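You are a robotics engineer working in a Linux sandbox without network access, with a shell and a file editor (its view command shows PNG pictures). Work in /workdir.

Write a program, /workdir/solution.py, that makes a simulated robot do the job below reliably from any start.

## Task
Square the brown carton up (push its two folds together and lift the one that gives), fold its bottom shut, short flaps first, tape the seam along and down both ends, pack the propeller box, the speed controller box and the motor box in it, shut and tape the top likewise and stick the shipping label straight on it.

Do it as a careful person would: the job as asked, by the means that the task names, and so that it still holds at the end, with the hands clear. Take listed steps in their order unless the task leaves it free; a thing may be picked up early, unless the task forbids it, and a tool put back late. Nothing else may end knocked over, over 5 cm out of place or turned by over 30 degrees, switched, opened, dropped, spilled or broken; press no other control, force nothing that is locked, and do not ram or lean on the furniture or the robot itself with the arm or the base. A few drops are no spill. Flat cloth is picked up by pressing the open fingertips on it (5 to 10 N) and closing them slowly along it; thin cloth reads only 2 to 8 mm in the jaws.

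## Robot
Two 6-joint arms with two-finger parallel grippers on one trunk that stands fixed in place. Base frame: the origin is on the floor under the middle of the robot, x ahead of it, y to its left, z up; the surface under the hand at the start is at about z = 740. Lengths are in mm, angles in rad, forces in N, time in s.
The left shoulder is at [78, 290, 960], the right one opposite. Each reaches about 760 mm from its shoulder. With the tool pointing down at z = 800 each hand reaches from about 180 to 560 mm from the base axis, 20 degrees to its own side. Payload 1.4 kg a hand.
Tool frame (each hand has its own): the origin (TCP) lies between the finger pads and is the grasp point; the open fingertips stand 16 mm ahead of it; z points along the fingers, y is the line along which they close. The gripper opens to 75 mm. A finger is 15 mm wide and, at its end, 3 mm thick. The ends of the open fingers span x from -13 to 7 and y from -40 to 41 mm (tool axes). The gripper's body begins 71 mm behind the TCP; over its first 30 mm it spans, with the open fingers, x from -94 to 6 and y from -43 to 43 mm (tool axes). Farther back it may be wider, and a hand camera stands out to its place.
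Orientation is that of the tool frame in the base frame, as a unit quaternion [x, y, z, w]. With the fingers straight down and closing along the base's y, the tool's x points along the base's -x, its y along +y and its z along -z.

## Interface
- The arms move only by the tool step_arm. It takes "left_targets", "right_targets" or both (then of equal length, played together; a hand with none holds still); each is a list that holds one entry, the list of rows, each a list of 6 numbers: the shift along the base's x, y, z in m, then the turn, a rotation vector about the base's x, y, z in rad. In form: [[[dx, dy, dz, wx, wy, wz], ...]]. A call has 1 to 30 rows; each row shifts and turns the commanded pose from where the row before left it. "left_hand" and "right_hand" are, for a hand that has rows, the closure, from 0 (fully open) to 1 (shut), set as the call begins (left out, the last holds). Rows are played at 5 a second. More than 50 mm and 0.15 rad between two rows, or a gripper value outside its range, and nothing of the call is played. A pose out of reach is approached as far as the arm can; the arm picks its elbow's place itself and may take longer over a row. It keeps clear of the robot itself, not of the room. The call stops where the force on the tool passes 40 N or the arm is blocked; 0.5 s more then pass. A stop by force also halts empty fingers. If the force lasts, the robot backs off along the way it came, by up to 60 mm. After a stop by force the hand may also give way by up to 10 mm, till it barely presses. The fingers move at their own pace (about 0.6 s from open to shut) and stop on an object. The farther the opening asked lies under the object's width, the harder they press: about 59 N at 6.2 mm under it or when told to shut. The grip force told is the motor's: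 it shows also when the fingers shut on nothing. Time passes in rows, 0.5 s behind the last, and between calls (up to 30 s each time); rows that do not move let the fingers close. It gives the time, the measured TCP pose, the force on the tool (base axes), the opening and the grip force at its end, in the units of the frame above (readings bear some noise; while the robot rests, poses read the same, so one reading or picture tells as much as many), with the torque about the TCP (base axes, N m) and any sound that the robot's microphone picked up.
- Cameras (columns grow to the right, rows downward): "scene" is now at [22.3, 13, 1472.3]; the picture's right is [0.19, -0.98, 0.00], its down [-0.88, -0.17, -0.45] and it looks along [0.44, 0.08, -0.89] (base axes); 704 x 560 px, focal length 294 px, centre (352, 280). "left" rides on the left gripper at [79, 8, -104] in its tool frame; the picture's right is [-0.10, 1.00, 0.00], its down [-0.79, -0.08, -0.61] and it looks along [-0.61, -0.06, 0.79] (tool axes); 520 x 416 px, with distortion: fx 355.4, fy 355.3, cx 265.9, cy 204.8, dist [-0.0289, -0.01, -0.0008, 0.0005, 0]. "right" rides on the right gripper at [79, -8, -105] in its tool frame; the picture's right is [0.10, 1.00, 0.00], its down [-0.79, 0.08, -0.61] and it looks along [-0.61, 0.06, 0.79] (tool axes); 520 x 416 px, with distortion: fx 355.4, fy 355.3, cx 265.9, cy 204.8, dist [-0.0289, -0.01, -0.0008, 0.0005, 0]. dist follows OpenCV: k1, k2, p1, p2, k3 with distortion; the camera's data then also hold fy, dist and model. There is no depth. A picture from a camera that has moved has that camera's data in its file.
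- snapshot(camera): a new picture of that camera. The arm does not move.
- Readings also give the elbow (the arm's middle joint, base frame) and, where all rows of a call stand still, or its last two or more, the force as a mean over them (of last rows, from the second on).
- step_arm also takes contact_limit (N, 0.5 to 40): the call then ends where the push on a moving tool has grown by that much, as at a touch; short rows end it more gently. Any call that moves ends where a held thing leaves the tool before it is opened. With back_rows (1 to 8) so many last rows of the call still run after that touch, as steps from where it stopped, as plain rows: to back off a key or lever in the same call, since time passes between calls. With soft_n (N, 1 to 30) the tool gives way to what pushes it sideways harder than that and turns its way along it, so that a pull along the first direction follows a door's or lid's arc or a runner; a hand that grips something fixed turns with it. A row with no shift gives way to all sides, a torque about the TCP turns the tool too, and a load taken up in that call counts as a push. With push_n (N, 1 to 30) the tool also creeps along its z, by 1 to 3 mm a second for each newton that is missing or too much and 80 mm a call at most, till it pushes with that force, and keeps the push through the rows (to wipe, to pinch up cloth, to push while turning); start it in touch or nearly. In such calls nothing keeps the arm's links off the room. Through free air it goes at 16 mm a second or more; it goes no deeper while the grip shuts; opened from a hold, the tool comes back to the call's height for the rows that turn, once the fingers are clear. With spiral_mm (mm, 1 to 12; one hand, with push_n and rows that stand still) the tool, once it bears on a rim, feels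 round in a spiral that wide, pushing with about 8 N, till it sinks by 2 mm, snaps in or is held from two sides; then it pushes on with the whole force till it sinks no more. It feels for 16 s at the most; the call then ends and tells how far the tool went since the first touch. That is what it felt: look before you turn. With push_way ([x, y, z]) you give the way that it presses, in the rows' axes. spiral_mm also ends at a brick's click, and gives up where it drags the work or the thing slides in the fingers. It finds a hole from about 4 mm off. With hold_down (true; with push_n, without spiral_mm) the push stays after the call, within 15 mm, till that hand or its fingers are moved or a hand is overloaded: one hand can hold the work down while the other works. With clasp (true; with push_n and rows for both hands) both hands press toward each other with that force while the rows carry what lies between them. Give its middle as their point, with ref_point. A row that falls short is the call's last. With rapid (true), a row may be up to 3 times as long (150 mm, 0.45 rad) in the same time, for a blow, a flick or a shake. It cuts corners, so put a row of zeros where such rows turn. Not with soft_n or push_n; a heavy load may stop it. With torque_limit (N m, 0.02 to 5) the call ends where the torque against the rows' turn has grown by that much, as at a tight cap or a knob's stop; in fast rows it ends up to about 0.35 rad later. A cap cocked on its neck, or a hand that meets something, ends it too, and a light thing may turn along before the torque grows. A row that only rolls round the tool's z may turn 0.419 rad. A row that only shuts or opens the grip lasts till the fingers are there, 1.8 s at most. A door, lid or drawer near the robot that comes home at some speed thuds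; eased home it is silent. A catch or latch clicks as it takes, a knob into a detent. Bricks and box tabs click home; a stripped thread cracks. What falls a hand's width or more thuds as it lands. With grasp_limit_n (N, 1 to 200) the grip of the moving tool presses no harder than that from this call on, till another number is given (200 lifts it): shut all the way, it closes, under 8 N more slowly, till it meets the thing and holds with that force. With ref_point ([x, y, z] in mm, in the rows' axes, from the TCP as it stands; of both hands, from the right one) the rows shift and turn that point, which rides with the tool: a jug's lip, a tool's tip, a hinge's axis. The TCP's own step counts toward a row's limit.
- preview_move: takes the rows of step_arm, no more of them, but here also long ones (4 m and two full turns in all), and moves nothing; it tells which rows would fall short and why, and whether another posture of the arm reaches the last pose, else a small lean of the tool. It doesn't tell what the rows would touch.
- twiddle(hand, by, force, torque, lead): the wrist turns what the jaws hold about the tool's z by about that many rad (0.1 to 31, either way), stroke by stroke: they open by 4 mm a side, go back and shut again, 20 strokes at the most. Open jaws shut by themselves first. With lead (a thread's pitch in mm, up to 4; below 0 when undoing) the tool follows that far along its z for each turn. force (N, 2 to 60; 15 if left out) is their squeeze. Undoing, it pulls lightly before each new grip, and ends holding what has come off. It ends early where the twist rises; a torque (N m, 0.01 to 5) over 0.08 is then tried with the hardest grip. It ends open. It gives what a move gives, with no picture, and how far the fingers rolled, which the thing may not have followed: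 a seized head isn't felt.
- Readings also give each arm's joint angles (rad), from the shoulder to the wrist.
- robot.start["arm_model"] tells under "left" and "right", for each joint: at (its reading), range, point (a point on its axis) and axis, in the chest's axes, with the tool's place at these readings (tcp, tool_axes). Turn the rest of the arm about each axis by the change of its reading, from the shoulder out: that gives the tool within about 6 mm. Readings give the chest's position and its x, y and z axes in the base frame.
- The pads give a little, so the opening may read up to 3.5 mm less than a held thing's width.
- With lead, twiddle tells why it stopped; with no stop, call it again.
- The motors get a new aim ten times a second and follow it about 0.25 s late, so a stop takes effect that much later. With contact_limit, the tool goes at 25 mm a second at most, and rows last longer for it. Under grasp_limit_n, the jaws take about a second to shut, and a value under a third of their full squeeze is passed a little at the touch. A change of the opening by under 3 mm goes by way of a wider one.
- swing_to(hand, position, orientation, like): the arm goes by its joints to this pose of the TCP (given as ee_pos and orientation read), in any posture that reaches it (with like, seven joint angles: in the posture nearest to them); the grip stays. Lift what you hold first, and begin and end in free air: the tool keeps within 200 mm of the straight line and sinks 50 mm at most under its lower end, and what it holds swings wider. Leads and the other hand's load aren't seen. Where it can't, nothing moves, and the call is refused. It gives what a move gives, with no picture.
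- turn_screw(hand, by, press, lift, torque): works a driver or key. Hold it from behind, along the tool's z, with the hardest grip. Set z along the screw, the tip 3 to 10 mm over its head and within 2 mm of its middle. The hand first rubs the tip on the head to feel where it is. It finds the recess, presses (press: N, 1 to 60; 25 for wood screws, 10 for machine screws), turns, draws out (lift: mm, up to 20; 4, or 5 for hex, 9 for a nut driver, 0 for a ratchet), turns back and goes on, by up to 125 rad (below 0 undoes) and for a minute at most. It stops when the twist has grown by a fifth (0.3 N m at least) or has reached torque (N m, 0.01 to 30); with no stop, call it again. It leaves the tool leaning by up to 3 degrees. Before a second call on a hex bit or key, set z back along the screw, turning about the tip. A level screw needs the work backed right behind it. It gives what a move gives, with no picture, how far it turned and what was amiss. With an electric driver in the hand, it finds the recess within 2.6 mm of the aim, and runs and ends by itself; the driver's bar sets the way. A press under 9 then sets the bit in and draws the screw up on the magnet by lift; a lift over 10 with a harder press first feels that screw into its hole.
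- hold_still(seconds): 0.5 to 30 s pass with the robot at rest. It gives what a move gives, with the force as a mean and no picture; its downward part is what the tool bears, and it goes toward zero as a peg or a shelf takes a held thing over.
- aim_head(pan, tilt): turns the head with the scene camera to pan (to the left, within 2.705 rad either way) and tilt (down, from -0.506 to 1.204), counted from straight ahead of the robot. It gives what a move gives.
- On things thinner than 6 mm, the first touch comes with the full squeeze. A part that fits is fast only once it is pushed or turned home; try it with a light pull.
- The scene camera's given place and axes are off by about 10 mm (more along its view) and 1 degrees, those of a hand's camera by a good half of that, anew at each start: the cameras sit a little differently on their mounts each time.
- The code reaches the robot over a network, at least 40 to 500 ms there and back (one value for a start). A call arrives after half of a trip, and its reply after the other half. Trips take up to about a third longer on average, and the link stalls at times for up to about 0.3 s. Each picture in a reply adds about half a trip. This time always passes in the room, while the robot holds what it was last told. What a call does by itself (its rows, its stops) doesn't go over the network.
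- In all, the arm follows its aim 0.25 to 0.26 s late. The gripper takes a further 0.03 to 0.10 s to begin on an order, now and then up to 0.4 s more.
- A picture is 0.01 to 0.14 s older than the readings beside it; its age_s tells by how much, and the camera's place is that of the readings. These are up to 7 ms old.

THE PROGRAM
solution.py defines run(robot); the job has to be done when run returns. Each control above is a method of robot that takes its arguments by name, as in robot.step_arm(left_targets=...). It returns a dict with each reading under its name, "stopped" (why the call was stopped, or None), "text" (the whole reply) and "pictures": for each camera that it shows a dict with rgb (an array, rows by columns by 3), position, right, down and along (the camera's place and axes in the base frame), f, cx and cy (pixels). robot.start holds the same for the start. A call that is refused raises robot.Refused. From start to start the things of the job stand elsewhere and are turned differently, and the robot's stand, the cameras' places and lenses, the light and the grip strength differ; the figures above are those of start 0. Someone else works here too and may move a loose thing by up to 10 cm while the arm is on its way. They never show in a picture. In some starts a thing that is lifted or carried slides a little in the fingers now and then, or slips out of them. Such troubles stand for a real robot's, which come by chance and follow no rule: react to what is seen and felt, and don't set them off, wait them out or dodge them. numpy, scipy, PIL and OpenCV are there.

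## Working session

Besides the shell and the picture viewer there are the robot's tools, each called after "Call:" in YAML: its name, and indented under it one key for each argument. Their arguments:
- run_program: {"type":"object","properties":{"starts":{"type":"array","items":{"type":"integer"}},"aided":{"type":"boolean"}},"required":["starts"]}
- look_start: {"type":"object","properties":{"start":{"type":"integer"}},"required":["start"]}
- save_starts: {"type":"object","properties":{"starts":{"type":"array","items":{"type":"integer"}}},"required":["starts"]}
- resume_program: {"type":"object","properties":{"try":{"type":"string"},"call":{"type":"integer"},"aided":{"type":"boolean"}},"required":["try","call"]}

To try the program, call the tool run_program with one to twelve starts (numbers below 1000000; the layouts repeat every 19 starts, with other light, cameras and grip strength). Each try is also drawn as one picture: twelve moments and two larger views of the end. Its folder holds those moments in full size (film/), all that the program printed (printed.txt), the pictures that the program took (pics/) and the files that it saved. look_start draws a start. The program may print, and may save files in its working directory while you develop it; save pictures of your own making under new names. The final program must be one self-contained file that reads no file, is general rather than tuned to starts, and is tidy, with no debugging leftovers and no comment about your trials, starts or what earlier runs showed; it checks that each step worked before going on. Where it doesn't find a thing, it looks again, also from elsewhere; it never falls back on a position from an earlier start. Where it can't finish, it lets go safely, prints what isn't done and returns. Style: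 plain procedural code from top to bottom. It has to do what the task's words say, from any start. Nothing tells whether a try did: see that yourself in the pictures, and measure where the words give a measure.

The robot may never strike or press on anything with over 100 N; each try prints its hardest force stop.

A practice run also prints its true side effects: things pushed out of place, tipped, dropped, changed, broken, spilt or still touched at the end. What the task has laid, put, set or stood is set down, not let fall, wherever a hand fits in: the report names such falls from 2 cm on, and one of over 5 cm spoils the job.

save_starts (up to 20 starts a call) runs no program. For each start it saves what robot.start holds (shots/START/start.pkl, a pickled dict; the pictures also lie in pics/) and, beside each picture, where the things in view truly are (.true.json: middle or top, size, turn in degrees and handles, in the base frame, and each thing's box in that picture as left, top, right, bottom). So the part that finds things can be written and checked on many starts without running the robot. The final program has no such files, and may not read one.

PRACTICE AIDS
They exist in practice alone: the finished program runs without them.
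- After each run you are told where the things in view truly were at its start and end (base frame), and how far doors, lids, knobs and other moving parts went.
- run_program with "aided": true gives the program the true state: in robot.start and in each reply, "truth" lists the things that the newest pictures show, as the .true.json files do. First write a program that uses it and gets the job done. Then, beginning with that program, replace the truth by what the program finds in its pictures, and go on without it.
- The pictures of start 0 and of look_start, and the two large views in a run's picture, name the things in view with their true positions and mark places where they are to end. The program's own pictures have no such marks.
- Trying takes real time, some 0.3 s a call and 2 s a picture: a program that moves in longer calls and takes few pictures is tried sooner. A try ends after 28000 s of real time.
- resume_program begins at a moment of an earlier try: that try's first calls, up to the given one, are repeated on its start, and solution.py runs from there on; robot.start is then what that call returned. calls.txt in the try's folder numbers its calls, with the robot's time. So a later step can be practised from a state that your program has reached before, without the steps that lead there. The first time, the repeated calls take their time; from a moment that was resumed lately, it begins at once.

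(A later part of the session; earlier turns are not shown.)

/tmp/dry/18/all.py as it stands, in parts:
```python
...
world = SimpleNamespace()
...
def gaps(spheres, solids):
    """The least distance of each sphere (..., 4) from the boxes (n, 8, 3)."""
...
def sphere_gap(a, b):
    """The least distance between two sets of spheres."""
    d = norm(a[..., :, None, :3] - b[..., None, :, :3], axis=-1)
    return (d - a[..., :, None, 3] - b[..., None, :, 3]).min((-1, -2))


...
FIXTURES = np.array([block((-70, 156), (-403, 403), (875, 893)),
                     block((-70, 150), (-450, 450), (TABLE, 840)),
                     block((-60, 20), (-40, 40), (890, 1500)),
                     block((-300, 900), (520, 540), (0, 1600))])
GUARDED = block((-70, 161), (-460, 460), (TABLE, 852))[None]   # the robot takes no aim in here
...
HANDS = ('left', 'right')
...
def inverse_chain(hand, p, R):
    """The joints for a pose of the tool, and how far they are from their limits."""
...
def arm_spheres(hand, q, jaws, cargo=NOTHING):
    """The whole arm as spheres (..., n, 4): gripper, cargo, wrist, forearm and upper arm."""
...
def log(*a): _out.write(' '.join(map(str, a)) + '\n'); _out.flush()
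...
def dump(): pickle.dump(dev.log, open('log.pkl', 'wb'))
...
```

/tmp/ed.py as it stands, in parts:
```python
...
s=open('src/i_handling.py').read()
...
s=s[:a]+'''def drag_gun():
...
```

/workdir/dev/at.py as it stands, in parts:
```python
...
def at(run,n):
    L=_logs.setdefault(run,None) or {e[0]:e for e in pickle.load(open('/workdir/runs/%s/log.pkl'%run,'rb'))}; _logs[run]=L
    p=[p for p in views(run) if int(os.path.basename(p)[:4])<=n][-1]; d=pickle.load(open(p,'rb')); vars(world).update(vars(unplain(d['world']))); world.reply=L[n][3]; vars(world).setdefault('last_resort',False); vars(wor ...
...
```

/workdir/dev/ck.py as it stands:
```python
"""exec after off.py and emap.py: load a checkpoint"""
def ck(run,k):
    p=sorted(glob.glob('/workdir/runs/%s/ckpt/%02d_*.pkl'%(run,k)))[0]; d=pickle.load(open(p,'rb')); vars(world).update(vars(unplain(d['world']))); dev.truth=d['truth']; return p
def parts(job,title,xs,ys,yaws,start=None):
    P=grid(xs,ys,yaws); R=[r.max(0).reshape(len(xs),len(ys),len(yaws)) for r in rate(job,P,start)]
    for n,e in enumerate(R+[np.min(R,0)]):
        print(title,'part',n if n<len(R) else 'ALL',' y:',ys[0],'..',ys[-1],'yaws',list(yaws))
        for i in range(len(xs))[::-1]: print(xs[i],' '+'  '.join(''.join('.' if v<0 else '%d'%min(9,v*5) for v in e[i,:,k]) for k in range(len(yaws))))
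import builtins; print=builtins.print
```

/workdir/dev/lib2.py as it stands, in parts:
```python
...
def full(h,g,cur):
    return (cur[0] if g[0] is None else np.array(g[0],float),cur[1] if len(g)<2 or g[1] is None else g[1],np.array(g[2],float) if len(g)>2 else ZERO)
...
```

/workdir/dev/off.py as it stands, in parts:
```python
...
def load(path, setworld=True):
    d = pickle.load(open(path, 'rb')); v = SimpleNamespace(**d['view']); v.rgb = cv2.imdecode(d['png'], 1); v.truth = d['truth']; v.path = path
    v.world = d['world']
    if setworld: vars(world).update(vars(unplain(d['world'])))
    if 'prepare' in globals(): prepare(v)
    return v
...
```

```bash
cd /workdir && grep -n -i "blocked\|STEP\|TROUBLE" runs/064_start124/out.txt | cut -c1-200; awk '/STEP 5/{f=1} f' runs/064_start124/out.txt | cut -c1-200 | head -90
```

```text
1:STEP 0 find the things cpu 1
44:CHECKPOINT step 1 call 68
45:STEP 1 make room cpu 17
128:CHECKPOINT step 2 call 117
129:STEP 2 square the carton up cpu 51
203:CHECKPOINT step 3 call 157
204:STEP 3 stand it on its head cpu 66
264:CHECKPOINT step 4 call 183
265:STEP 4 fold the short bottom flaps cpu 83
288:CHECKPOINT step 5 call 196
289:STEP 5 fold the long bottom flaps cpu 86
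346:      !! stopped in row 7 (left hand): the arm was blocked; the commanded pose is now the measured one
348:PRINT fold the long bottom flaps: stopped in row 7 (left hand): the arm was blocked; the commanded pose is now the measured one
365:      !! stopped in row 5 (left hand): the arm was blocked; the commanded pose is now the measured one
367:PRINT fold the long bottom flaps: stopped in row 5 (left hand): the arm was blocked; the commanded pose is now the measured one
383:      !! stopped in row 5 (left hand): the arm was blocked; the commanded pose is now the measured one
385:PRINT fold the long bottom flaps: stopped in row 5 (left hand): the arm was blocked; the commanded pose is now the measured one
402:      !! stopped in row 5 (left hand): the arm was blocked; the commanded pose is now the measured one
404:PRINT fold the long bottom flaps: stopped in row 5 (left hand): the arm was blocked; the commanded pose is now the measured one
420:      !! stopped in row 5 (left hand): the arm was blocked; the commanded pose is now the measured one
422:PRINT fold the long bottom flaps: stopped in row 5 (left hand): the arm was blocked; the commanded pose is now the measured one
438:      !! stopped in row 5 (left hand): the arm was blocked; the commanded pose is now the measured one
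440:PRINT fold the long bottom flaps: stopped in row 5 (left hand): the arm was blocked; the commanded pose is now the measured one
STEP 5 fold the long bottom flaps cpu 86
 196  >> arrange long_folding
      ease max 0.54 at [ 353.2 -142.7    0.1], n>0.7: 0 of 1
      ease max 1.25 at [ 335. -310.  -10.], n>0.7: 391 of 588
      ease max 1.25 at [ 335. -310.  -10.], n>0.7: 402 of 509
 196  >> carry long_folding
      ease max 1.25 at [ 335. -310.  -10.], n>0.7: 391 of 588
      ease max 1.25 at [ 335. -310.  -10.], n>0.7: 402 of 509
 197  482 approach r [ 354. -280.  874.] e [-3.1 -2.1 -2.2] [-0.   0.2 -0.2] F [ 0.3  2.1 -1.8] w0
 197  482 approach l [353.  -6. 874.] e [-0.3 -1.3 -3.2] [ 0.1  0.1 -0.2] F [-0.3  1.3  1.6] w0
 199  484 work l [353. -22. 859.] e [-2.1  0.4 -5.4] [0.2 0.5 0.2] F [-0.4  1.3  1.6] w0
 199  484 work r [ 354. -264.  859.] e [-3.1 -0.3 -1. ] [ 0.2  0.3 -0.1] F [ 0.3  1.1 -1.1] w0
 200  485 settle l [353. -22. 859.] e [ 1.1 -0.  -2.2] [ 0.  -0.   0.2] F [-0.4  0.3  0.5] w0
 200  485 settle r [ 354. -264.  859.] e [0.4 1.9 0.2] [ 0.2  0.2 -0.2] F [-0.3 -1.2  1. ] w0
 201  486 work l [353. -32. 859.] e [ 0.6 -1.   0.8] [-0.3 -0.4 -0.3] F [-0.1 -0.8 -0. ] w0
 201  486 work r [ 353. -254.  859.] e [0.1 0.5 0.2] [ 0.2 -0.   0.1] F [-0.   0.8 -0. ] w0
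 202  488 work l [353. -32. 859.] e [ 0.3 -0.6 -0.2] [ 0.1 -0.2 -0.2] F [-0.  -4.1  0.5] w0
 202  488 work r [ 353. -254.  859.] e [-0.  -0.4 -0.9] [-0.5 -0.1 -0. ] F [-0.2  3.8  1.3] w0
 203  493 work l [ 376. -139.  859.] e [ 0.4  0.4 -0.1] [-0.1 -0.2 -0.7] F [ 0.1 -5.1 -0.6] w0
 203  493 work r [ 384. -361.  859.] e [ 1.5  1.4 -0.6] [ 0.1 -0.4  0.4] F [-0.5  3.5  1. ] w0
 204  494 work l [ 376. -129.  859.] e [-0.4 -0.4  2.1] [-0.1 -0.  -0. ] F [ 0.2 -0.1 -0.3] w0
 204  494 work r [ 384. -371.  859.] e [ 0.7  1.8 -0.2] [0.  0.1 0.5] F [-0.  -1.4  1.4] w0
 205  496 work l [ 375. -113.  874.] e [ 0.8 -1.4  2.6] [-0.2 -0.2 -0. ] F [ 0.1 -0.1 -0.3] w0
 205  496 work r [ 385. -387.  874.] e [ 0.5  0.3 -0.7] [-0.1  0.3  0.4] F [ 0.2 -0.8  1. ] w0
 206  500 park l [ 329.  324. 1000.] e [-2.7 -1.4 -1.5] [-0.1  0.2  0.2] F [-0.1  0.6  1. ] w0
 206  500 park r [ 294. -435. 1000.] e [ 0.5 -2.1 -0.4] [-0.4 -0.5  0. ] F [-0.1  0.9  0.4] w0
 207    FIND scene propeller box [415.2 118.8 179.8] q 0.88 err [10.2 -6.2 -0.2]
 207    SEEN T1 [ 380.9 -247.4    3. ] wall 87 flaps [-2 86  0 86  3  0  0  2] q 0.6034310715673861
        TRUE T1 [ 372.5 -247.3    3. ] wall 88 flaps [-1 87 -1 88  1  0  1  2] known 11111110 res 0.9 err [ 8.4 -0.1  0. ]
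      ease max 1.25 at [ 380.9 -247.4    3. ], n>0.7: 1 of 1
      << arrange [None]
 208  506 approach l [301. -93. 972.] e [-0.6  1.1 -3.6] [0.3 0.4 0.1] F [-0.1 -0.1  0.1] w34
 210  508 work l [ 304. -156.  957.] e [-1.1  2.1 -5.1] [0.7 0.1 0. ] F [-0.1  0.3  0.5] w34
 211  510 bend_long_fl l [ 304. -156.  957.] e [-1.1  1.7 -5.1] [0.6 0.4 0.1] F [-0.1  0.4  0.4] w2
 212  512 work l [ 304. -156.  957.] e [ 0.3  0.6 -2.9] [ 0.2 -0.1  0.2] F [-0.4  0.9 -6.7] w2
 213  514 work l [ 315. -155.  956.] e [ 0.7  1.2 -3.6] [ 0.3 -0.8 -0.3] F [-0.3 -0.1 -7. ] w2
 214  516 work l [ 325. -155.  952.] e [-0.1  0.6 -3.5] [ 0.3 -1.3 -0.5] F [-0.2  0.6 -6.5] w2
 215  518 work l [ 334. -154.  947.] e [-0.   0.9 -3.2] [ 0.1 -0.5 -0.3] F [-0.1 -0.1 -7. ] w2
 216  520 work l [ 341. -154.  940.] e [ 0.1  1.1 -3.4] [-0.  -0.6 -0.4] F [-0.1 -0.6 -7.1] w2
 217  522 work l [ 347. -154.  932.] e [-0.8  1.  -3. ] [-0.1 -0.4 -0.5] F [ 0.1 -0.5 -7.2] w2
 218  524 work l [ 352. -154.  922.] e [ 0.1  1.3 -2.9] [ 0.  -0.2 -0.3] F [-0.  -0.6 -7. ] w2
 220  531 work l [ 339. -154.  943.] e [ 0.7  0.4 -4.7] [ 0.3  0.8 -0.1] F [-0.1 -0.6 -0.7] w2
 221  533 bend_long_fl l [ 339. -154.  943.] e [-1.3  0.7 -8. ] [0.7 0.9 0.2] F [-0.1  0.5 -0. ] w24
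 222  535 work l [346. -91. 954.] e [ 1.3  0.5 -2.1] [0.2 0.3 0.3] F [-0.2 -0.3  0.2] w24
 223  539 park l [ 329.  324. 1000.] e [-2.8 -2.3 -1. ] [-0.2  0.5  0.2] F [0.2 1.1 0.7] w24
 224    SEEN T1 [ 384.  -248.2    3.5] wall 88 flaps [39 86  0 86  2  0  0  2] q 0.6046860187562856
        TRUE T1 [ 376.  -248.3    3.3] wall 88 flaps [40 87 -1 88  0  0  1  2] known 11111110 res 0.9 err [8.  0.1 0.2]
 224  >> arrange long_folding
      ease max 1.25 at [ 384.  -248.2    3.5], n>0.7: 1 of 1
      << arrange [None]
 225  546 approach l [446. -92. 972.] e [-3.3  0.6 -5.7] [ 0.5  0.3 -0.1] F [-0.1  0.7  0.6] w34
 227  548 work l [ 450. -154.  957.] e [-1.7  1.2 -4.8] [0.5 0.3 0. ] F [-0.1  0.3  0.5] w34
 228  550 bend_long_fl l [ 450. -154.  957.] e [-0.5  1.1 -4. ] [0.5 0.1 0.3] F [-0.4  0.6  0.6] w2
 229  552 work l [ 450. -154.  957.] e [ 1.6  0.9 -2.7] [ 0.2 -0.3  0.4] F [-0.6  0.4 -6.8] w2
 230  554 work l [ 440. -155.  956.] e [ 1.6  1.  -2.1] [-0.   0.8  0.9] F [-0.5  0.2 -7. ] w2
 231  556 work l [ 430. -156.  952.] e [ 2.2  1.2 -1.2] [-0.1  1.2  1. ] F [-0.3 -0.2 -7.1] w2
 232  558 work l [ 421. -156.  947.] e [ 1.8  0.8 -1. ] [-0.2  0.7  0.8] F [-0.7  0.6 -6.9] w2
      !! stopped in row 7 (left hand): the arm was blocked; the commanded pose is now the measured one
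 233  560 work l [ 413. -157.  940.] e [ 2.   2.3 -3.1] [0.2 0.7 0.7] F [-3.2  5.6  2.2] w2
PRINT fold the long bottom flaps: stopped in row 7 (left hand): the arm was blocked; the commanded pose is now the measured one
 233  >> withdraw
 234  562 withdraw l [ 415. -154.  937.] e [ 2.5 -0.4  4.4] [-0.6 -1.1  0.7] F [-2.   2.8  0.4] w26
 235  564 withdraw l [ 402. -107.  966.] e [-0.1 -0.9 -2.5] [ 0.3 -0.1  0.4] F [-2.4  4.1  1.5] w26
 236  566 withdraw r [ 293. -436.  998.] e [-1.1 -0.5 -1.1] [-0.4  0.3 -0.6] F [-0.1 -0.   0.8] w26
 237  568 withdraw r [ 281. -429. 1066.] e [-1.6 -1.3  0.6] [-0.5  0.1 -0.8] F [ 0.3  0.4 -0.4] w26
 238  573 park l [ 329.  324. 1000.] e [-4.1 -1.  -5.6] [-0.6  0.8 -0.3] F [-0.2 -0.3  3.3] w26
 238  573 park r [ 294. -435. 1000.] e [-1.5 -2.   0.1] [-0.3  0.4 -0.7] F [ 0.6  0.6 -0.2] w26
 241    FIND scene propeller box [415.2 118.8 179.8] q 0.88 err [10.2 -6.2 -0.2]
 241    SEEN T1 [ 401.5 -217.3   21.7] wall 89 flaps [40 86 22 86  3  0  0  2] q 0.6026135294066902
        TRUE T1 [ 393.9 -216.5   21.5] wall 90 flaps [40 87 21 88  1  0  1  2] known 11111110 res 1.2 err [ 7.7 -0.8  0.2]
 241  >> arrange long_folding
      ease max 1.25 at [ 401.5 -217.3   21.7], n>0.7: 1 of 1
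      << arrange [None]
 242  581 approach l [388. -57. 968.] e [-2.  -0.7 -2.4] [ 0.4  0.4 -0.2] F [-0.4  1.3  0.9] w34
 244  584 work l [ 417. -113.  953.] e [ 0.6  0.5 -1.7] [ 0.2 -0.  -0. ] F [-0.3  0.1  0.2] w34
 245  585 bend_long_fl l [ 417. -113.  953.] e [ 1.4  0.7 -1.2] [ 0.1 -0.   0.3] F [-0.7  0.5  0.4] w2
      !! stopped in row 5 (left hand): the arm was blocked; the commanded pose is now the measured one
 246  588 work l [ 417. -113.  953.] e [ 1.6  1.  -1.4] [ 0.2 -0.1  0.4] F [-4.3  6.3  3.9] w2
PRINT fold the long bottom flaps: stopped in row 5 (left hand): the arm was blocked; the commanded pose is now the measured one
 246  >> withdraw
 247  589 withdraw l [ 419. -112.  952.] e [-1.5 -0.4 -2.8] [0.5 0.3 0. ] F [-0.8  1.6  1.1] w26
 248  591 withdraw l [396. -69. 983.] e [-2.  -0.8 -4.7] [ 0.5  0.4 -0.2] F [-1.2  2.3  1.2] w26
 249  593 withdraw r [ 292. -436.  997.] e [ 0.5  0.6 -0.5] [ 0.1  0.1 -0.2] F [-0.2 -0.3  0.4] w36
 250  595 withdraw r [ 282. -429. 1066.] e [ 0.4 -0.8 -1.3] [ 0.   0.4 -0.2] F [0.  0.1 1. ] w36
 251  599 park l [ 329.  324. 1000.] e [-5.4 -0.3 -5.7] [-0.2  1.  -0.1] F [-0.1 -0.2  3.5] w26
 251  599 park r [ 294. -435. 1000.] e [-1.2  2.  -3.3] [0.4 0.3 0.4] F [-0.3 -0.3  2.1] w36
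 254    SEEN T1 [ 401.  -217.5   21.9] wall 89 flaps [40 86 23 86  3  0  0  2] q 0.6009275727389587
        TRUE T1 [ 393.5 -216.7   21.8] wall 90 flaps [40 87 22 88  2  0  1  2] known 11111110 res 0.6 err [ 7.5 -0.8  0.2]
 254  >> arrange long_folding
      ease max 1.25 at [ 401.  -217.5   21.9], n>0.7: 1 of 1
```

```bash
cd /workdir && cat > /tmp/n1.py <<'E'
exec(open('/workdir/dev/at.py').read())
import sys
def print(*a): sys.stdout.write(' '.join(map(str,a))+'\n')
L={e[0]:e for e in pickle.load(open('/workdir/runs/064_start124/log.pkl','rb'))}
for n in range(226,250):
    if n in L:
        e=L[n]; r=e[3]
        print(n,e[1],r.get('stopped'), r.get('left_joint angles'), r.get('left_ft_force'), r.get('left_ee_pos'))
        if r.get('stopped'): print(r.get('text'))
E
python3 /tmp/n1.py
```

```text
226 snapshot None None None None
227 step_arm None [0.663, 0.675, 0.0, 1.555, -0.264, 0.723, -0.312] [-6.0, 5.2, 0.0] [445.1, -147.1, 949.9]
228 step_arm None [0.663, 0.675, 0.0, 1.553, -0.265, 0.728, -0.312] [-4.7, 4.1, 1.4] [445.8, -147.1, 950.0]
229 step_arm None [0.661, 0.679, 0.0, 1.553, -0.258, 0.733, -0.312] [-0.1, 1.1, 8.4] [446.5, -146.1, 946.8]
230 step_arm None [0.7, 0.614, 0.0, 1.686, -0.368, 0.819, -0.459] [5.5, -3.8, 6.1] [436.9, -147.0, 946.1]
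231 step_arm None [0.74, 0.572, 0.0, 1.805, -0.485, 0.901, -0.62] [3.1, -4.0, 5.8] [427.4, -148.4, 943.1]
232 step_arm None [0.782, 0.557, 0.0, 1.916, -0.628, 0.979, -0.796] [3.3, -3.1, 4.9] [418.2, -149.9, 937.6]
233 step_arm stopped in row 7 (left hand): the arm was blocked; the commanded pose is now the measured one [0.817, 0.571, 0.0, 2.005, -0.789, 1.045, -0.974] [0.2, 0.1, 1.3] [412.1, -151.1, 932.6]
time: 560.2
left_ee_pos: [412.1, -151.1, 932.6]
left_orientation: [0.689, 0.343, -0.154, 0.619]
left_ft_force: [0.2, 0.1, 1.3]
left_moment: [0.25, 0.26, 0.04]
left_width: 2.5
left_gripper_force: 53.2
left_joint angles: [0.817, 0.571, 0.0, 2.005, -0.789, 1.045, -0.974]
left_elbow: [171.0, 181.1, 1181.8]
right_ee_pos: [288.0, -428.0, 997.1]
right_orientation: [0.278, 0.954, -0.015, 0.112]
right_ft_force: [-0.6, -0.4, 0.3]
right_moment: [0.01, -0.01, -0.01]
right_width: 0.0
right_gripper_force: 39.6
right_joint angles: [-0.534, -0.079, 0.0, 1.819, 1.178, 1.545, 0.035]
right_elbow: [59.0, -300.1, 1222.9]
left joints allow a turn about the tool's z of: [1.047, -2.967]
chest position: [-0.1, 0.1, 960.0]
chest axes: [[1.0, 0.0, 0.0], [0.0, 1.0, 0.0], [0.0, 0.0, 1.0]]
head pan, tilt: [-0.298, 1.08]
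stops so far: 1
stopped in row 7 (left hand): the arm was blocked; the commanded pose is now the measured one
234 step_arm None [0.819, 0.571, 0.0, 2.005, -0.808, 1.061, -0.979] [2.6, -1.2, 2.3] [414.7, -151.4, 936.7]
235 step_arm None [0.757, 0.374, 0.0, 2.18, -0.756, 0.997, -0.99] [3.9, -4.7, -3.7] [400.1, -103.4, 958.8]
236 step_arm None [0.757, 0.374, 0.0, 2.18, -0.756, 0.997, -0.991] [3.8, -4.1, -2.0] [400.1, -103.3, 958.8]
237 step_arm None [0.757, 0.374, 0.0, 2.182, -0.756, 0.997, -0.991] [3.5, -5.3, -1.9] [400.1, -103.1, 958.7]
238 step_arm None [-0.108, -0.089, 0.0, 1.838, 1.175, 1.52, -0.051] [0.3, -1.7, -3.4] [316.9, 321.9, 994.6]
239 swing_to None [-0.106, -0.087, 0.0, 1.815, 1.183, 1.532, -0.045] [-1.0, -0.1, -4.0] [319.3, 323.6, 1000.1]
240 swing_to None [-0.106, -0.087, 0.0, 1.815, 1.185, 1.536, -0.045] [-0.7, 0.2, -3.1] [318.8, 323.9, 1000.2]
241 snapshot None None None None
242 step_arm None [0.742, 0.171, 0.0, 2.323, -0.648, 1.182, -0.517] [0.7, -0.2, 2.7] [382.6, -54.3, 959.5]
243 snapshot None None None None
244 step_arm None [0.792, 0.403, 0.0, 2.08, -0.648, 1.236, -0.506] [-4.5, 6.2, 0.2] [415.2, -109.0, 946.6]
245 step_arm None [0.792, 0.403, 0.0, 2.079, -0.649, 1.241, -0.503] [-1.7, 5.8, 0.3] [415.5, -109.2, 946.8]
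246 step_arm stopped in row 5 (left hand): the arm was blocked; the commanded pose is now the measured one [0.792, 0.403, 0.0, 2.08, -0.649, 1.243, -0.504] [-1.2, 1.3, 0.6] [416.0, -108.6, 946.4]
time: 587.5
left_ee_pos: [416.0, -108.6, 946.4]
left_orientation: [0.552, 0.564, -0.215, 0.575]
left_ft_force: [-1.2, 1.3, 0.6]
left_moment: [0.35, 0.18, 0.01]
left_width: 2.5
left_gripper_force: 53.7
left_joint angles: [0.792, 0.403, 0.0, 2.08, -0.649, 1.243, -0.504]
left_elbow: [147.1, 212.1, 1203.1]
right_ee_pos: [287.7, -427.6, 996.0]
right_orientation: [0.281, 0.954, -0.017, 0.102]
right_ft_force: [-0.6, -0.9, 0.5]
right_moment: [-0.01, -0.01, -0.02]
right_width: 26.0
right_gripper_force: 0.1
right_joint angles: [-0.529, -0.065, 0.0, 1.81, 1.189, 1.555, 0.047]
right_elbow: [63.0, -301.0, 1223.0]
left joints allow a turn about the tool's z of: [1.571, -2.443]
chest position: [-0.2, 0.1, 960.0]
chest axes: [[1.0, 0.0, 0.0001], [0.0, 1.0, 0.0], [-0.0001, 0.0, 1.0]]
head pan, tilt: [-0.298, 1.08]
stops so far: 2
stopped in row 5 (left hand): the arm was blocked; the commanded pose is now the measured one
247 step_arm None [0.796, 0.405, 0.0, 2.08, -0.641, 1.248, -0.504] [-1.1, 2.3, 1.5] [414.6, -108.8, 943.2]
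248 step_arm None [0.752, 0.182, 0.0, 2.239, -0.574, 1.203, -0.517] [3.6, -4.5, -1.6] [392.6, -65.0, 974.2]
249 step_arm None [0.752, 0.182, 0.0, 2.239, -0.572, 1.201, -0.52] [2.9, -3.8, -1.8] [392.2, -64.6, 973.7]
```

```bash
cd /workdir && cat > /tmp/n2.py <<'E'
import pickle,glob,sys,numpy as np
from scipy.spatial.transform import Rotation as Ro
from numpy.linalg import norm
out=[]
for f in sorted(glob.glob('/workdir/runs/0[4-6]*_start*/log.pkl')):
    try: L=pickle.load(open(f,'rb'))
    except Exception as e: continue
    if not L or L[0][0]>5: continue
    cmd={}
    prev=None
    for e in L:
        n,name,args,r=e[:4]
        if name=='snapshot' or 'left_ee_pos' not in r: continue
        meas={h:(np.array(r[h+'_ee_pos'],float),Ro.from_quat(r[h+'_orientation'])) for h in('left','right')}
        if not cmd: cmd=dict(meas); prev=meas; continue
        if name=='swing_to':
            cmd[args['hand']]=(np.array(args['position']),Ro.from_quat(args['orientation']))
        if name=='step_arm':
            st=r.get('stopped') or ''
            k=None
            if 'in row' in st: k=int(st.split('in row')[1].split()[0].strip(':'))
            for h in('left','right'):
                if h+'_targets' in args:
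                    p,R=cmd[h]
                    rows=np.array(args[h+'_targets'][0])
                    for row in rows[:k]:
                        p=p+row[:3]*1000; R=Ro.from_rotvec(row[3:])*R
                    cmd[h]=(p,R)
                    d=p-meas[h][0]; w=(R*meas[h][1].inv()).as_rotvec()
                    out.append((f.split('/')[-2],n,h,norm(d),norm(w),norm(meas[h][0]-prev[h][0]),st if (h in st or not st) else 'other',len(rows),d.round(),np.array(r[h+'_ft_force'])))
            if st: cmd=dict(meas)
        prev=meas
print(len(out))
for o in out:
    if 'blocked' in o[6]: print(o[0],o[1],o[2],'d %.0f w %.3f moved %.0f'%o[3:6],o[6][:20],o[7],o[8],o[9])
ok=[o for o in out if not o[6]]
print('top d'); 
for o in sorted(ok,key=lambda o:-o[3])[:25]: print(o[0],o[1],o[2],'d %.0f w %.3f moved %.0f'%o[3:6],o[7],o[8])
print('top w'); 
for o in sorted(ok,key=lambda o:-o[4])[:25]: print(o[0],o[1],o[2],'d %.0f w %.3f moved %.0f'%o[3:6],o[7],o[8])
pickle.dump(out,open('/tmp/offs.pkl','wb'))
E
python3 /tmp/n2.py
```

```text
Traceback (most recent call last):
  File "/tmp/n2.py", line 8, in <module>
    if not L or L[0][0]>5: continue
                ^^^^^^^^^
TypeError: '>' not supported between instances of 'str' and 'int'
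```

```bash
cd /workdir && python3 - <<'E'
import pickle
L=pickle.load(open('/workdir/runs/064_start124/log.pkl','rb'))
for e in L[:4]: print([type(x).__name__ if not isinstance(x,(int,str)) else x for x in e])
print(list(L[3][2].keys()) if isinstance(L[3][2],dict) else L[3][2])
E
ls runs | tail -80 | tr '\n' ' '
```

```text
[1, 'aim_head', 'dict', 'dict', 'dict']
[2, 'step_arm', 'dict', 'dict', 'dict']
[3, 'snapshot', 'dict', 'dict', 'dict']
[4, 'snapshot', 'dict', 'dict', 'dict']
['camera']
049_start8 050_start0 050_start1 050_start16 050_start6 050_start7 050_start8 051_start40 051_start42 051_start44 051_start45 051_start47 051_start48 051_start51 051_start54 051_start56 051_start57 052_start6 053_start42 053_start44 053_start45 053_start47 053_start48 053_start51 053_start54 053_start56 054_start48 055_start48 056_start48 057_start44 057_start47 057_start51 057_start56 057_start58 057_start59 058_start58 059_start60 059_start61 059_start62 059_start63 059_start64 059_start65 059_start66 059_start67 059_start68 059_start69 059_start71 059_start73 060_start100 060_start101 060_start102 060_start103 060_start104 060_start105 060_start106 060_start107 060_start108 060_start109 060_start110 060_start111 061_start101 061_start108 061_start109 062_start0 062_start11 062_start3 063_start11 063_start3 064_start114 064_start117 064_start118 064_start120 064_start121 064_start123 064_start124 064_start125 064_start127 064_start128 064_start130 064_start132 
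```

```bash
cd /workdir && sed -i 's/if not L or L\[0\]\[0\]>5: continue/if not L or isinstance(L[0][0],str) or L[0][0]>5: continue/' /tmp/n2.py && python3 /tmp/n2.py
```

```text
38967
048_start1 579 left d 131 w 0.386 moved 1 stopped in row 6 (le 6 [ -30.   50. -118.] [ 0.1 -0.4  3.1]
048_start1 592 left d 138 w 0.393 moved 0 stopped in row 6 (le 6 [ -30.   52. -124.] [-0.4  1.6  2.2]
048_start1 605 left d 145 w 0.398 moved 0 stopped in row 6 (le 6 [ -30.   53. -131.] [-0.6  1.2  1.9]
048_start7 328 left d 107 w 0.363 moved 5 stopped in row 8 (le 8 [ -29.   19. -101.] [-0.9  0.6  1.2]
048_start8 535 left d 154 w 0.690 moved 24 stopped in row 8 (le 8 [ -57.   15. -143.] [0.6 2.7 0.7]
048_start8 550 left d 163 w 0.678 moved 24 stopped in row 8 (le 8 [ -55.   13. -153.] [-0.4  1.9  0.8]
048_start8 563 left d 131 w 0.362 moved 0 stopped in row 6 (le 6 [ -26.   47. -120.] [-1.2  0.5  2.7]
048_start8 576 left d 136 w 0.369 moved 0 stopped in row 6 (le 6 [ -25.   48. -125.] [0.2 1.3 1.8]
051_start42 510 left d 113 w 0.336 moved 18 stopped in row 13 (l 13 [ -30.   34. -104.] [ 0.  -0.4  1.4]
051_start42 524 left d 111 w 0.331 moved 10 stopped in row 10 (l 10 [ -32.   38. -100.] [0.  0.1 1.7]
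051_start42 552 left d 114 w 0.357 moved 9 stopped in row 10 (l 10 [ -25.   31. -107.] [-0.5  1.5  1.9]
051_start44 220 left d 86 w 0.328 moved 17 stopped in row 13 (l 13 [-28.  22. -79.] [ 0.3 -1.2  1.2]
051_start44 584 left d 105 w 0.323 moved 19 stopped in row 13 (l 13 [-35.  35. -92.] [-1.5  0.4  1.9]
051_start44 613 left d 98 w 0.312 moved 1 stopped in row 6 (le 6 [-34.  31. -87.] [-0.8  1.1  1.5]
051_start51 280 left d 97 w 0.321 moved 16 stopped in row 13 (l 13 [-34.  26. -86.] [-0.2 -0.3  0.3]
051_start54 516 left d 111 w 0.324 moved 18 stopped in row 13 (l 13 [ -34.   27. -102.] [0.1 1.8 2.5]
051_start54 543 left d 114 w 0.335 moved 11 stopped in row 10 (l 10 [ -31.   30. -105.] [0.2 1.9 0.9]
051_start54 570 left d 114 w 0.342 moved 8 stopped in row 10 (l 10 [ -30.   30. -105.] [-1.   0.8  1.1]
051_start54 595 left d 107 w 0.328 moved 9 stopped in row 10 (l 10 [-29.  30. -98.] [0.  0.5 1.3]
051_start57 550 left d 110 w 0.350 moved 16 stopped in row 13 (l 13 [ -33.   26. -102.] [0.  1.6 0.7]
053_start44 580 left d 91 w 0.263 moved 8 stopped in row 7 (le 7 [-28.  30. -81.] [-1.1  0.5  1.2]
053_start44 609 left d 93 w 0.284 moved 5 stopped in row 5 (le 5 [-30.  28. -84.] [-0.6 -0.3  1.3]
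053_start44 623 left d 90 w 0.266 moved 4 stopped in row 5 (le 5 [-31.  29. -79.] [-0.8  0.6  1. ]
053_start44 636 left d 88 w 0.279 moved 1 stopped in row 5 (le 5 [-30.  27. -78.] [-0.8  0.9  0.2]
053_start44 650 left d 88 w 0.271 moved 4 stopped in row 5 (le 5 [-32.  30. -77.] [-1.5  0.6  1.3]
064_start124 233 left d 94 w 0.277 moved 8 stopped in row 7 (le 7 [-26.  25. -87.] [0.2 0.1 1.3]
064_start124 246 left d 91 w 0.291 moved 1 stopped in row 5 (le 5 [-28.  27. -83.] [-1.2  1.3  0.6]
064_start124 259 left d 89 w 0.291 moved 1 stopped in row 5 (le 5 [-27.  26. -81.] [-0.8  0.3  0. ]
064_start124 272 left d 93 w 0.297 moved 1 stopped in row 5 (le 5 [-29.  27. -84.] [0.2 0.4 0.7]
064_start124 285 left d 90 w 0.288 moved 1 stopped in row 5 (le 5 [-29.  26. -81.] [-0.3  1.3  0.8]
064_start124 298 left d 93 w 0.290 moved 1 stopped in row 5 (le 5 [-29.  27. -84.] [-0.6  1.3  1. ]
top d
064_start120 349 right d 264 w 1.795 moved 382 30 [ -96. -235.  -72.]
044_start17 266 left d 145 w 0.458 moved 30 30 [ -16.   29. -141.]
048_start8 549 left d 140 w 0.540 moved 79 30 [ -38.   19. -134.]
048_start1 561 left d 133 w 0.606 moved 11 8 [ -41.   12. -126.]
048_start8 515 left d 132 w 0.582 moved 9 9 [ -43.   16. -124.]
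048_start8 534 left d 132 w 0.537 moved 82 30 [ -39.   19. -125.]
048_start1 541 left d 132 w 0.675 moved 11 12 [ -57.   15. -118.]
044_start17 265 left d 130 w 0.366 moved 7 6 [ -30.   34. -122.]
048_start7 138 right d 129 w 0.424 moved 7 3 [-31. 110.  59.]
048_start8 514 left d 123 w 0.532 moved 81 30 [ -37.   18. -116.]
048_start1 560 left d 123 w 0.548 moved 73 30 [ -33.   16. -117.]
050_start16 525 left d 121 w 0.300 moved 49 30 [ -30.   37. -111.]
048_start1 540 left d 121 w 0.594 moved 92 30 [ -47.   17. -110.]
051_start45 219 left d 120 w 0.331 moved 14 13 [ -22.   24. -115.]
048_start7 137 right d 120 w 0.374 moved 1 3 [-29. 105.  49.]
050_start0 183 left d 118 w 0.398 moved 15 14 [ -19.   38. -110.]
048_start0 105 right d 117 w 0.379 moved 1 3 [-22.  98.  61.]
059_start64 712 left d 115 w 0.370 moved 5 7 [-38.  61. -89.]
053_start54 592 left d 115 w 0.259 moved 17 7 [ -12.   24. -112.]
050_start8 460 left d 114 w 0.310 moved 49 30 [ -27.   39. -103.]
048_start1 355 left d 113 w 0.386 moved 7 7 [-38.  51. -93.]
044_start17 253 left d 112 w 0.503 moved 53 30 [ -25.   13. -108.]
048_start7 383 left d 112 w 0.372 moved 2 7 [-37.  53. -91.]
044_start17 252 left d 110 w 0.356 moved 6 6 [ -27.   33. -101.]
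057_start51 566 left d 110 w 0.360 moved 2 7 [-46.  59. -80.]
top w
064_start120 349 right d 264 w 1.795 moved 382 30 [ -96. -235.  -72.]
048_start1 541 left d 132 w 0.675 moved 11 12 [ -57.   15. -118.]
044_start8 206 left d 100 w 0.642 moved 11 12 [-62.   1. -79.]
048_start1 561 left d 133 w 0.606 moved 11 8 [ -41.   12. -126.]
048_start1 540 left d 121 w 0.594 moved 92 30 [ -47.   17. -110.]
048_start8 515 left d 132 w 0.582 moved 9 9 [ -43.   16. -124.]
044_start8 236 left d 92 w 0.572 moved 5 12 [-56.   3. -73.]
044_start8 327 left d 94 w 0.569 moved 6 12 [-57.   5. -75.]
044_start8 297 left d 91 w 0.557 moved 5 12 [-54.   5. -73.]
048_start1 560 left d 123 w 0.548 moved 73 30 [ -33.   16. -117.]
044_start8 267 left d 89 w 0.545 moved 5 12 [-52.   6. -72.]
048_start8 549 left d 140 w 0.540 moved 79 30 [ -38.   19. -134.]
044_start8 205 left d 91 w 0.539 moved 101 30 [-55.   4. -72.]
048_start8 534 left d 132 w 0.537 moved 82 30 [ -39.   19. -125.]
048_start8 514 left d 123 w 0.532 moved 81 30 [ -37.   18. -116.]
044_start8 235 left d 88 w 0.530 moved 100 30 [-55.   5. -68.]
044_start8 326 left d 89 w 0.530 moved 100 30 [-55.   6. -70.]
044_start8 296 left d 87 w 0.521 moved 98 30 [-53.   7. -69.]
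044_start8 266 left d 86 w 0.517 moved 96 30 [-51.   7. -69.]
044_start17 253 left d 112 w 0.503 moved 53 30 [ -25.   13. -108.]
044_start17 266 left d 145 w 0.458 moved 30 30 [ -16.   29. -141.]
048_start7 138 right d 129 w 0.424 moved 7 3 [-31. 110.  59.]
044_start15 141 right d 99 w 0.414 moved 1 4 [-15.  88.  41.]
053_start51 128 right d 87 w 0.411 moved 1 4 [-15.  76.  39.]
050_start16 116 right d 95 w 0.400 moved 1 4 [13. 80. 49.]
```

```bash
cd /workdir && cat > /tmp/n3.py <<'E'
exec(open('/workdir/dev/at.py').read())
import sys,glob
from scipy.spatial.transform import Rotation as Ro
def print(*a): sys.stdout.write(' '.join(map(str,a))+'\n')
at('064_start124',233)
for h in HANDS: world.arms[h].errors=np.zeros(24)
out=[]
for f in sorted(glob.glob('/workdir/runs/0[4-6]*_start*/log.pkl')):
    try: L=pickle.load(open(f,'rb'))
    except Exception as e: continue
    if not L or isinstance(L[0][0],str) or L[0][0]>5: continue
    cmd={}
    for e in L:
        n,name,args,r=e[:4]
        if name=='snapshot' or 'left_ee_pos' not in r: continue
        meas={h:(np.array(r[h+'_ee_pos'],float),Ro.from_quat(r[h+'_orientation'])) for h in('left','right')}
        if not cmd: cmd=dict(meas); continue
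        if name=='swing_to':
            cmd[args['hand']]=(np.array(args['position']),Ro.from_quat(args['orientation']))
        if name=='step_arm':
            st=r.get('stopped') or ''
            k=None
            if 'in row' in st: k=int(st.split('in row')[1].split()[0].strip(':'))
            for h in('left','right'):
                if h+'_targets' in args:
                    p,R=cmd[h]
                    rows=np.array(args[h+'_targets'][0])
                    for row in rows[:k]:
                        p=p+row[:3]*1000; R=Ro.from_rotvec(row[3:])*R
                    cmd[h]=(p,R)
                    d=p-meas[h][0]
                    if h=='left' and d[2]<-55 and (not st or 'blocked' in st):
                        qa=inverse_chain(h,p,R.as_matrix())[0]; qm=np.array(r['left_joint angles'])[[0,1,3,4,5,6]]
                        S=arm_spheres(h,qa,2.0)
                        g=gaps(S[:-3],GUARDED); gf=gaps(S[:-3],FIXTURES[:1])
                        out.append((f.split('/')[-2],n,bool(st),qa,qa-qm,g.min(),g.argmin(),sphere_gap(S[:-20],S[-6:]),gf.min(),gf.argmin(),p,k,len(rows),[kk for kk in r if 'reach' in kk]))
            if st: cmd=dict(meas)
pickle.dump(out,open('/tmp/offs2.pkl','wb'))
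print(len(out))
for o in out:
    if o[2]: print(o[0],o[1],o[3].round(2).tolist(),o[4].round(2).tolist(),'guard %.0f #%d self %.0f plate %.0f #%d'%o[5:10],o[10].round(),o[13])
E
python3 /tmp/n3.py
```

```text
1117
048_start1 579 [1.01, 0.71, 2.01, -0.56, 1.24, -0.06] [0.0, 0.09, 0.06, 0.23, 0.02, -0.01] guard 75 #10 self 243 plate 64 #25 [ 289. -163.  796.] []
048_start1 592 [1.03, 0.77, 1.9, -0.51, 1.29, -0.04] [0.0, 0.1, 0.07, 0.23, 0.02, -0.0] guard 81 #10 self 247 plate 65 #25 [ 298. -184.  790.] []
048_start1 605 [1.04, 0.84, 1.78, -0.45, 1.33, -0.02] [0.0, 0.1, 0.07, 0.23, 0.02, -0.0] guard 90 #10 self 247 plate 69 #25 [ 308. -204.  785.] []
048_start7 328 [0.66, 0.65, 2.4, -1.06, 1.06, -1.27] [0.02, 0.07, 0.04, 0.23, 0.04, 0.04] guard 87 #25 self 205 plate 70 #25 [407. -28. 823.] []
048_start8 535 [0.7, 1.31, 1.27, -0.66, 0.42, 1.08] [0.04, 0.15, 0.08, 0.34, -0.04, 0.12] guard 111 #38 self 237 plate 72 #38 [ 372. -183.  799.] []
048_start8 550 [0.75, 1.34, 1.22, -0.65, 0.54, 1.12] [0.04, 0.15, 0.08, 0.34, -0.02, 0.12] guard 105 #38 self 244 plate 66 #38 [ 371. -210.  790.] []
048_start8 563 [1.02, 0.9, 1.64, -0.35, 1.23, -0.06] [0.0, 0.1, 0.05, 0.21, 0.02, -0.0] guard 104 #10 self 248 plate 87 #25 [ 316. -222.  786.] []
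048_start8 576 [1.05, 0.98, 1.5, -0.29, 1.3, -0.03] [0.0, 0.1, 0.05, 0.22, 0.03, -0.01] guard 106 #25 self 249 plate 86 #25 [ 323. -244.  780.] []
051_start42 510 [0.86, 0.83, 2.07, -0.8, 1.04, -0.96] [0.0, 0.09, 0.04, 0.2, 0.01, 0.01] guard 85 #25 self 238 plate 75 #25 [ 362. -133.  778.] []
051_start42 524 [0.87, 0.74, 2.13, -0.77, 1.13, -0.8] [0.01, 0.08, 0.05, 0.19, 0.02, 0.01] guard 86 #25 self 235 plate 69 #25 [ 354. -118.  786.] []
051_start42 552 [0.91, 0.98, 2.12, -1.13, 1.12, -1.28] [0.0, 0.08, 0.04, 0.22, 0.01, 0.03] guard 40 #25 self 226 plate 45 #25 [ 356. -136.  756.] []
051_start44 220 [0.66, 0.57, 2.53, -1.06, 0.86, -1.27] [0.01, 0.04, 0.04, 0.23, 0.03, 0.02] guard 77 #25 self 186 plate 53 #25 [351. -24. 827.] []
051_start44 584 [0.83, 0.8, 2.14, -0.79, 1.07, -0.92] [0.01, 0.07, 0.04, 0.21, 0.01, 0.01] guard 82 #25 self 234 plate 71 #25 [ 360. -103.  764.] []
051_start44 613 [0.69, 0.84, 1.78, -0.35, 0.86, -0.63] [0.01, 0.08, 0.04, 0.18, 0.05, 0.02] guard 171 #38 self 249 plate 131 #38 [ 415. -108.  785.] []
051_start51 280 [0.66, 0.47, 2.3, -0.62, 0.93, -1.0] [0.01, 0.06, 0.05, 0.2, 0.04, 0.02] guard 139 #25 self 220 plate 114 #25 [383. -39. 842.] []
051_start54 516 [0.74, 0.94, 1.8, -0.65, 0.85, -0.98] [0.01, 0.08, 0.05, 0.18, 0.02, 0.01] guard 144 #25 self 245 plate 119 #38 [ 421. -142.  781.] []
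051_start54 543 [0.78, 0.93, 1.92, -0.8, 0.93, -1.05] [0.01, 0.08, 0.05, 0.19, 0.03, 0.02] guard 114 #25 self 241 plate 111 #25 [ 405. -140.  775.] []
051_start54 570 [0.79, 0.93, 1.94, -0.84, 0.95, -1.07] [0.01, 0.08, 0.05, 0.2, 0.02, 0.02] guard 107 #25 self 239 plate 105 #25 [ 402. -137.  773.] []
051_start54 595 [0.76, 0.89, 1.84, -0.63, 0.88, -0.91] [0.01, 0.08, 0.05, 0.19, 0.03, 0.02] guard 141 #25 self 245 plate 125 #38 [ 411. -140.  789.] []
051_start57 550 [0.77, 1.0, 2.11, -1.1, 1.04, -1.3] [0.01, 0.07, 0.04, 0.22, 0.02, 0.03] guard 72 #25 self 227 plate 78 #25 [399. -99. 749.] []
053_start44 580 [0.83, 0.79, 2.15, -0.83, 1.09, -0.91] [0.0, 0.07, 0.04, 0.15, 0.01, 0.0] guard 83 #25 self 233 plate 71 #25 [ 368. -106.  776.] []
053_start44 609 [0.78, 0.88, 2.05, -0.85, 1.01, -1.04] [0.01, 0.06, 0.04, 0.18, 0.01, 0.01] guard 97 #25 self 238 plate 93 #25 [ 396. -112.  767.] []
053_start44 623 [0.76, 0.77, 2.03, -0.65, 1.03, -0.76] [0.01, 0.06, 0.05, 0.15, 0.02, 0.01] guard 124 #25 self 242 plate 111 #25 [ 394. -101.  785.] []
053_start44 636 [0.74, 0.76, 1.97, -0.54, 0.99, -0.64] [0.01, 0.07, 0.03, 0.17, 0.03, 0.02] guard 143 #25 self 246 plate 129 #25 [ 399. -101.  791.] []
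053_start44 650 [0.76, 0.77, 2.04, -0.66, 1.04, -0.75] [0.01, 0.06, 0.05, 0.16, 0.02, 0.01] guard 122 #25 self 241 plate 109 #25 [ 394. -100.  785.] []
064_start124 233 [0.82, 0.63, 2.06, -0.63, 1.06, -0.97] [0.01, 0.06, 0.05, 0.16, 0.01, 0.0] guard 134 #25 self 241 plate 111 #25 [ 386. -126.  845.] []
064_start124 246 [0.8, 0.46, 2.12, -0.46, 1.26, -0.48] [0.01, 0.06, 0.04, 0.18, 0.01, 0.02] guard 162 #10 self 237 plate 134 #25 [388. -82. 864.] []
064_start124 259 [0.81, 0.46, 2.13, -0.47, 1.27, -0.49] [0.0, 0.06, 0.03, 0.2, 0.01, 0.02] guard 159 #10 self 237 plate 132 #25 [386. -82. 863.] []
064_start124 272 [0.81, 0.46, 2.13, -0.47, 1.28, -0.48] [0.01, 0.06, 0.04, 0.19, 0.02, 0.02] guard 158 #10 self 237 plate 131 #25 [385. -83. 863.] []
064_start124 285 [0.81, 0.46, 2.13, -0.47, 1.29, -0.48] [0.01, 0.06, 0.04, 0.19, 0.01, 0.02] guard 157 #10 self 237 plate 131 #25 [385. -83. 863.] []
064_start124 298 [0.82, 0.46, 2.13, -0.47, 1.3, -0.48] [0.01, 0.06, 0.04, 0.18, 0.02, 0.02] guard 156 #10 self 236 plate 130 #25 [384. -84. 863.] []
```

```bash
cd /workdir && cat > /tmp/n4.py <<'E'
import pickle,numpy as np
from numpy.linalg import norm
o1={(o[0],o[1]):o for o in pickle.load(open('/tmp/offs.pkl','rb')) if o[2]=='left'}
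out=pickle.load(open('/tmp/offs2.pkl','rb'))
rows=[]
for o in out:
    a=o1.get((o[0],o[1]))
    if a is None: continue
    rows.append((o[0],o[1],o[2],a[3],a[4],a[5],a[7],a[8],o[3],o[4],a[9]))
import matplotlib; matplotlib.use('Agg'); import matplotlib.pyplot as plt
fig,ax=plt.subplots(3,3,figsize=(15,13))
F={'d':lambda r:r[3],'w':lambda r:r[4],'moved':lambda r:r[5],'dz':lambda r:r[7][2],'q3':lambda r:r[8][3],'q2':lambda r:r[8][2],'q4':lambda r:r[8][4],'q5':lambda r:r[8][5],'dq3':lambda r:r[9][3],'dq1':lambda r:r[9][1],'q0':lambda r:r[8][0],'q1':lambda r:r[8][1],'dq4':lambda r:r[9][4],'pitch':lambda r:r[8][1:4].sum()}
for a,(x,y) in zip(ax.flat,[('d','w'),('dz','moved'),('q3','q2'),('q4','q5'),('dq3','dq1'),('q0','q1'),('d','q4'),('d','pitch'),('dz','dq4')]):
    for b,c in((False,'b'),(True,'r')):
        R=[r for r in rows if r[2]==b]; a.scatter([F[x](r) for r in R],[F[y](r) for r in R],c=c,s=20 if b else 4)
    a.set_xlabel(x); a.set_ylabel(y)
ax.flat[1].set_ylim(0,30)
plt.tight_layout(); plt.savefig('/tmp/blk.png',dpi=80)
E
python3 /tmp/n4.py
```

```text
Traceback (most recent call last):
  File "/tmp/n4.py", line 10, in <module>
    import matplotlib; matplotlib.use('Agg'); import matplotlib.pyplot as plt
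    ^^^^^^^^^^^^^^^^^
ModuleNotFoundError: No module named 'matplotlib'
```

View /tmp/blk.png

```text
The path /tmp/blk.png does not exist. Please provide a valid path.
```

```bash
cd /workdir && cat > dev/scat.py <<'E'
import cv2, numpy as np
def scatter(panels, path, cols=3, size=420):
    """panels: list of (xname,yname,[(xs,ys,colour,radius)])"""
    n=len(panels); im=np.full((size*((n+cols-1)//cols),size*cols,3),255,np.uint8)
    for k,(xn,yn,sets) in enumerate(panels):
        X=np.concatenate([s[0] for s in sets]); Y=np.concatenate([s[1] for s in sets])
        x0,x1,y0,y1=X.min(),X.max()+1e-9,Y.min(),Y.max()+1e-9
        ox,oy=(k%cols)*size+45,(k//cols)*size+10; w=size-60
        cv2.rectangle(im,(ox,oy),(ox+w,oy+w),(0,0,0))
        for xs,ys,c,r in sets:
            for x,y in zip(xs,ys): cv2.circle(im,(int(ox+(x-x0)/(x1-x0)*w),int(oy+w-(y-y0)/(y1-y0)*w)),r,c,-1)
        for t in np.linspace(0,1,5):
            cv2.putText(im,'%.3g'%(x0+t*(x1-x0)),(int(ox+t*w)-15,oy+w+14),0,.35,(0,0,0))
            cv2.putText(im,'%.3g'%(y0+t*(y1-y0)),(ox-42,int(oy+w-t*w)+4),0,.35,(0,0,0))
        cv2.putText(im,'%s (x) / %s (y)'%(xn,yn),(ox+80,oy+w+34),0,.5,(0,0,0))
    cv2.imwrite(path,im)
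E
cat > /tmp/n4.py <<'E'
import pickle,numpy as np
from numpy.linalg import norm
exec(open('/workdir/dev/scat.py').read())
o1={(o[0],o[1]):o for o in pickle.load(open('/tmp/offs.pkl','rb')) if o[2]=='left'}
out=pickle.load(open('/tmp/offs2.pkl','rb'))
rows=[]
for o in out:
    a=o1.get((o[0],o[1]))
    if a is None: continue
    rows.append((o[0],o[1],o[2],a[3],a[4],a[5],a[7],a[8],o[3],o[4],a[9]))
F={'d':lambda r:r[3],'w':lambda r:r[4],'moved':lambda r:min(r[5],30),'dz':lambda r:r[7][2],'q3':lambda r:r[8][3],'q2':lambda r:r[8][2],'q4':lambda r:r[8][4],'q5':lambda r:r[8][5],'dq3':lambda r:r[9][3],'dq1':lambda r:r[9][1],'q0':lambda r:r[8][0],'q1':lambda r:r[8][1],'dq4':lambda r:r[9][4],'pitch':lambda r:r[8][1:4].sum()}
P=[]
for x,y in [('d','w'),('dz','moved'),('q3','q2'),('q4','q5'),('dq3','dq1'),('q0','q1'),('d','q4'),('d','pitch'),('dz','dq4')]:
    P.append((x,y,[([F[x](r) for r in rows if r[2]==b],[F[y](r) for r in rows if r[2]==b],c,s) for b,c,s in((False,(255,0,0),1),(True,(0,0,255),3))]))
scatter(P,'/tmp/blk.png')
E
python3 /tmp/n4.py
```

```text
(no output)
```

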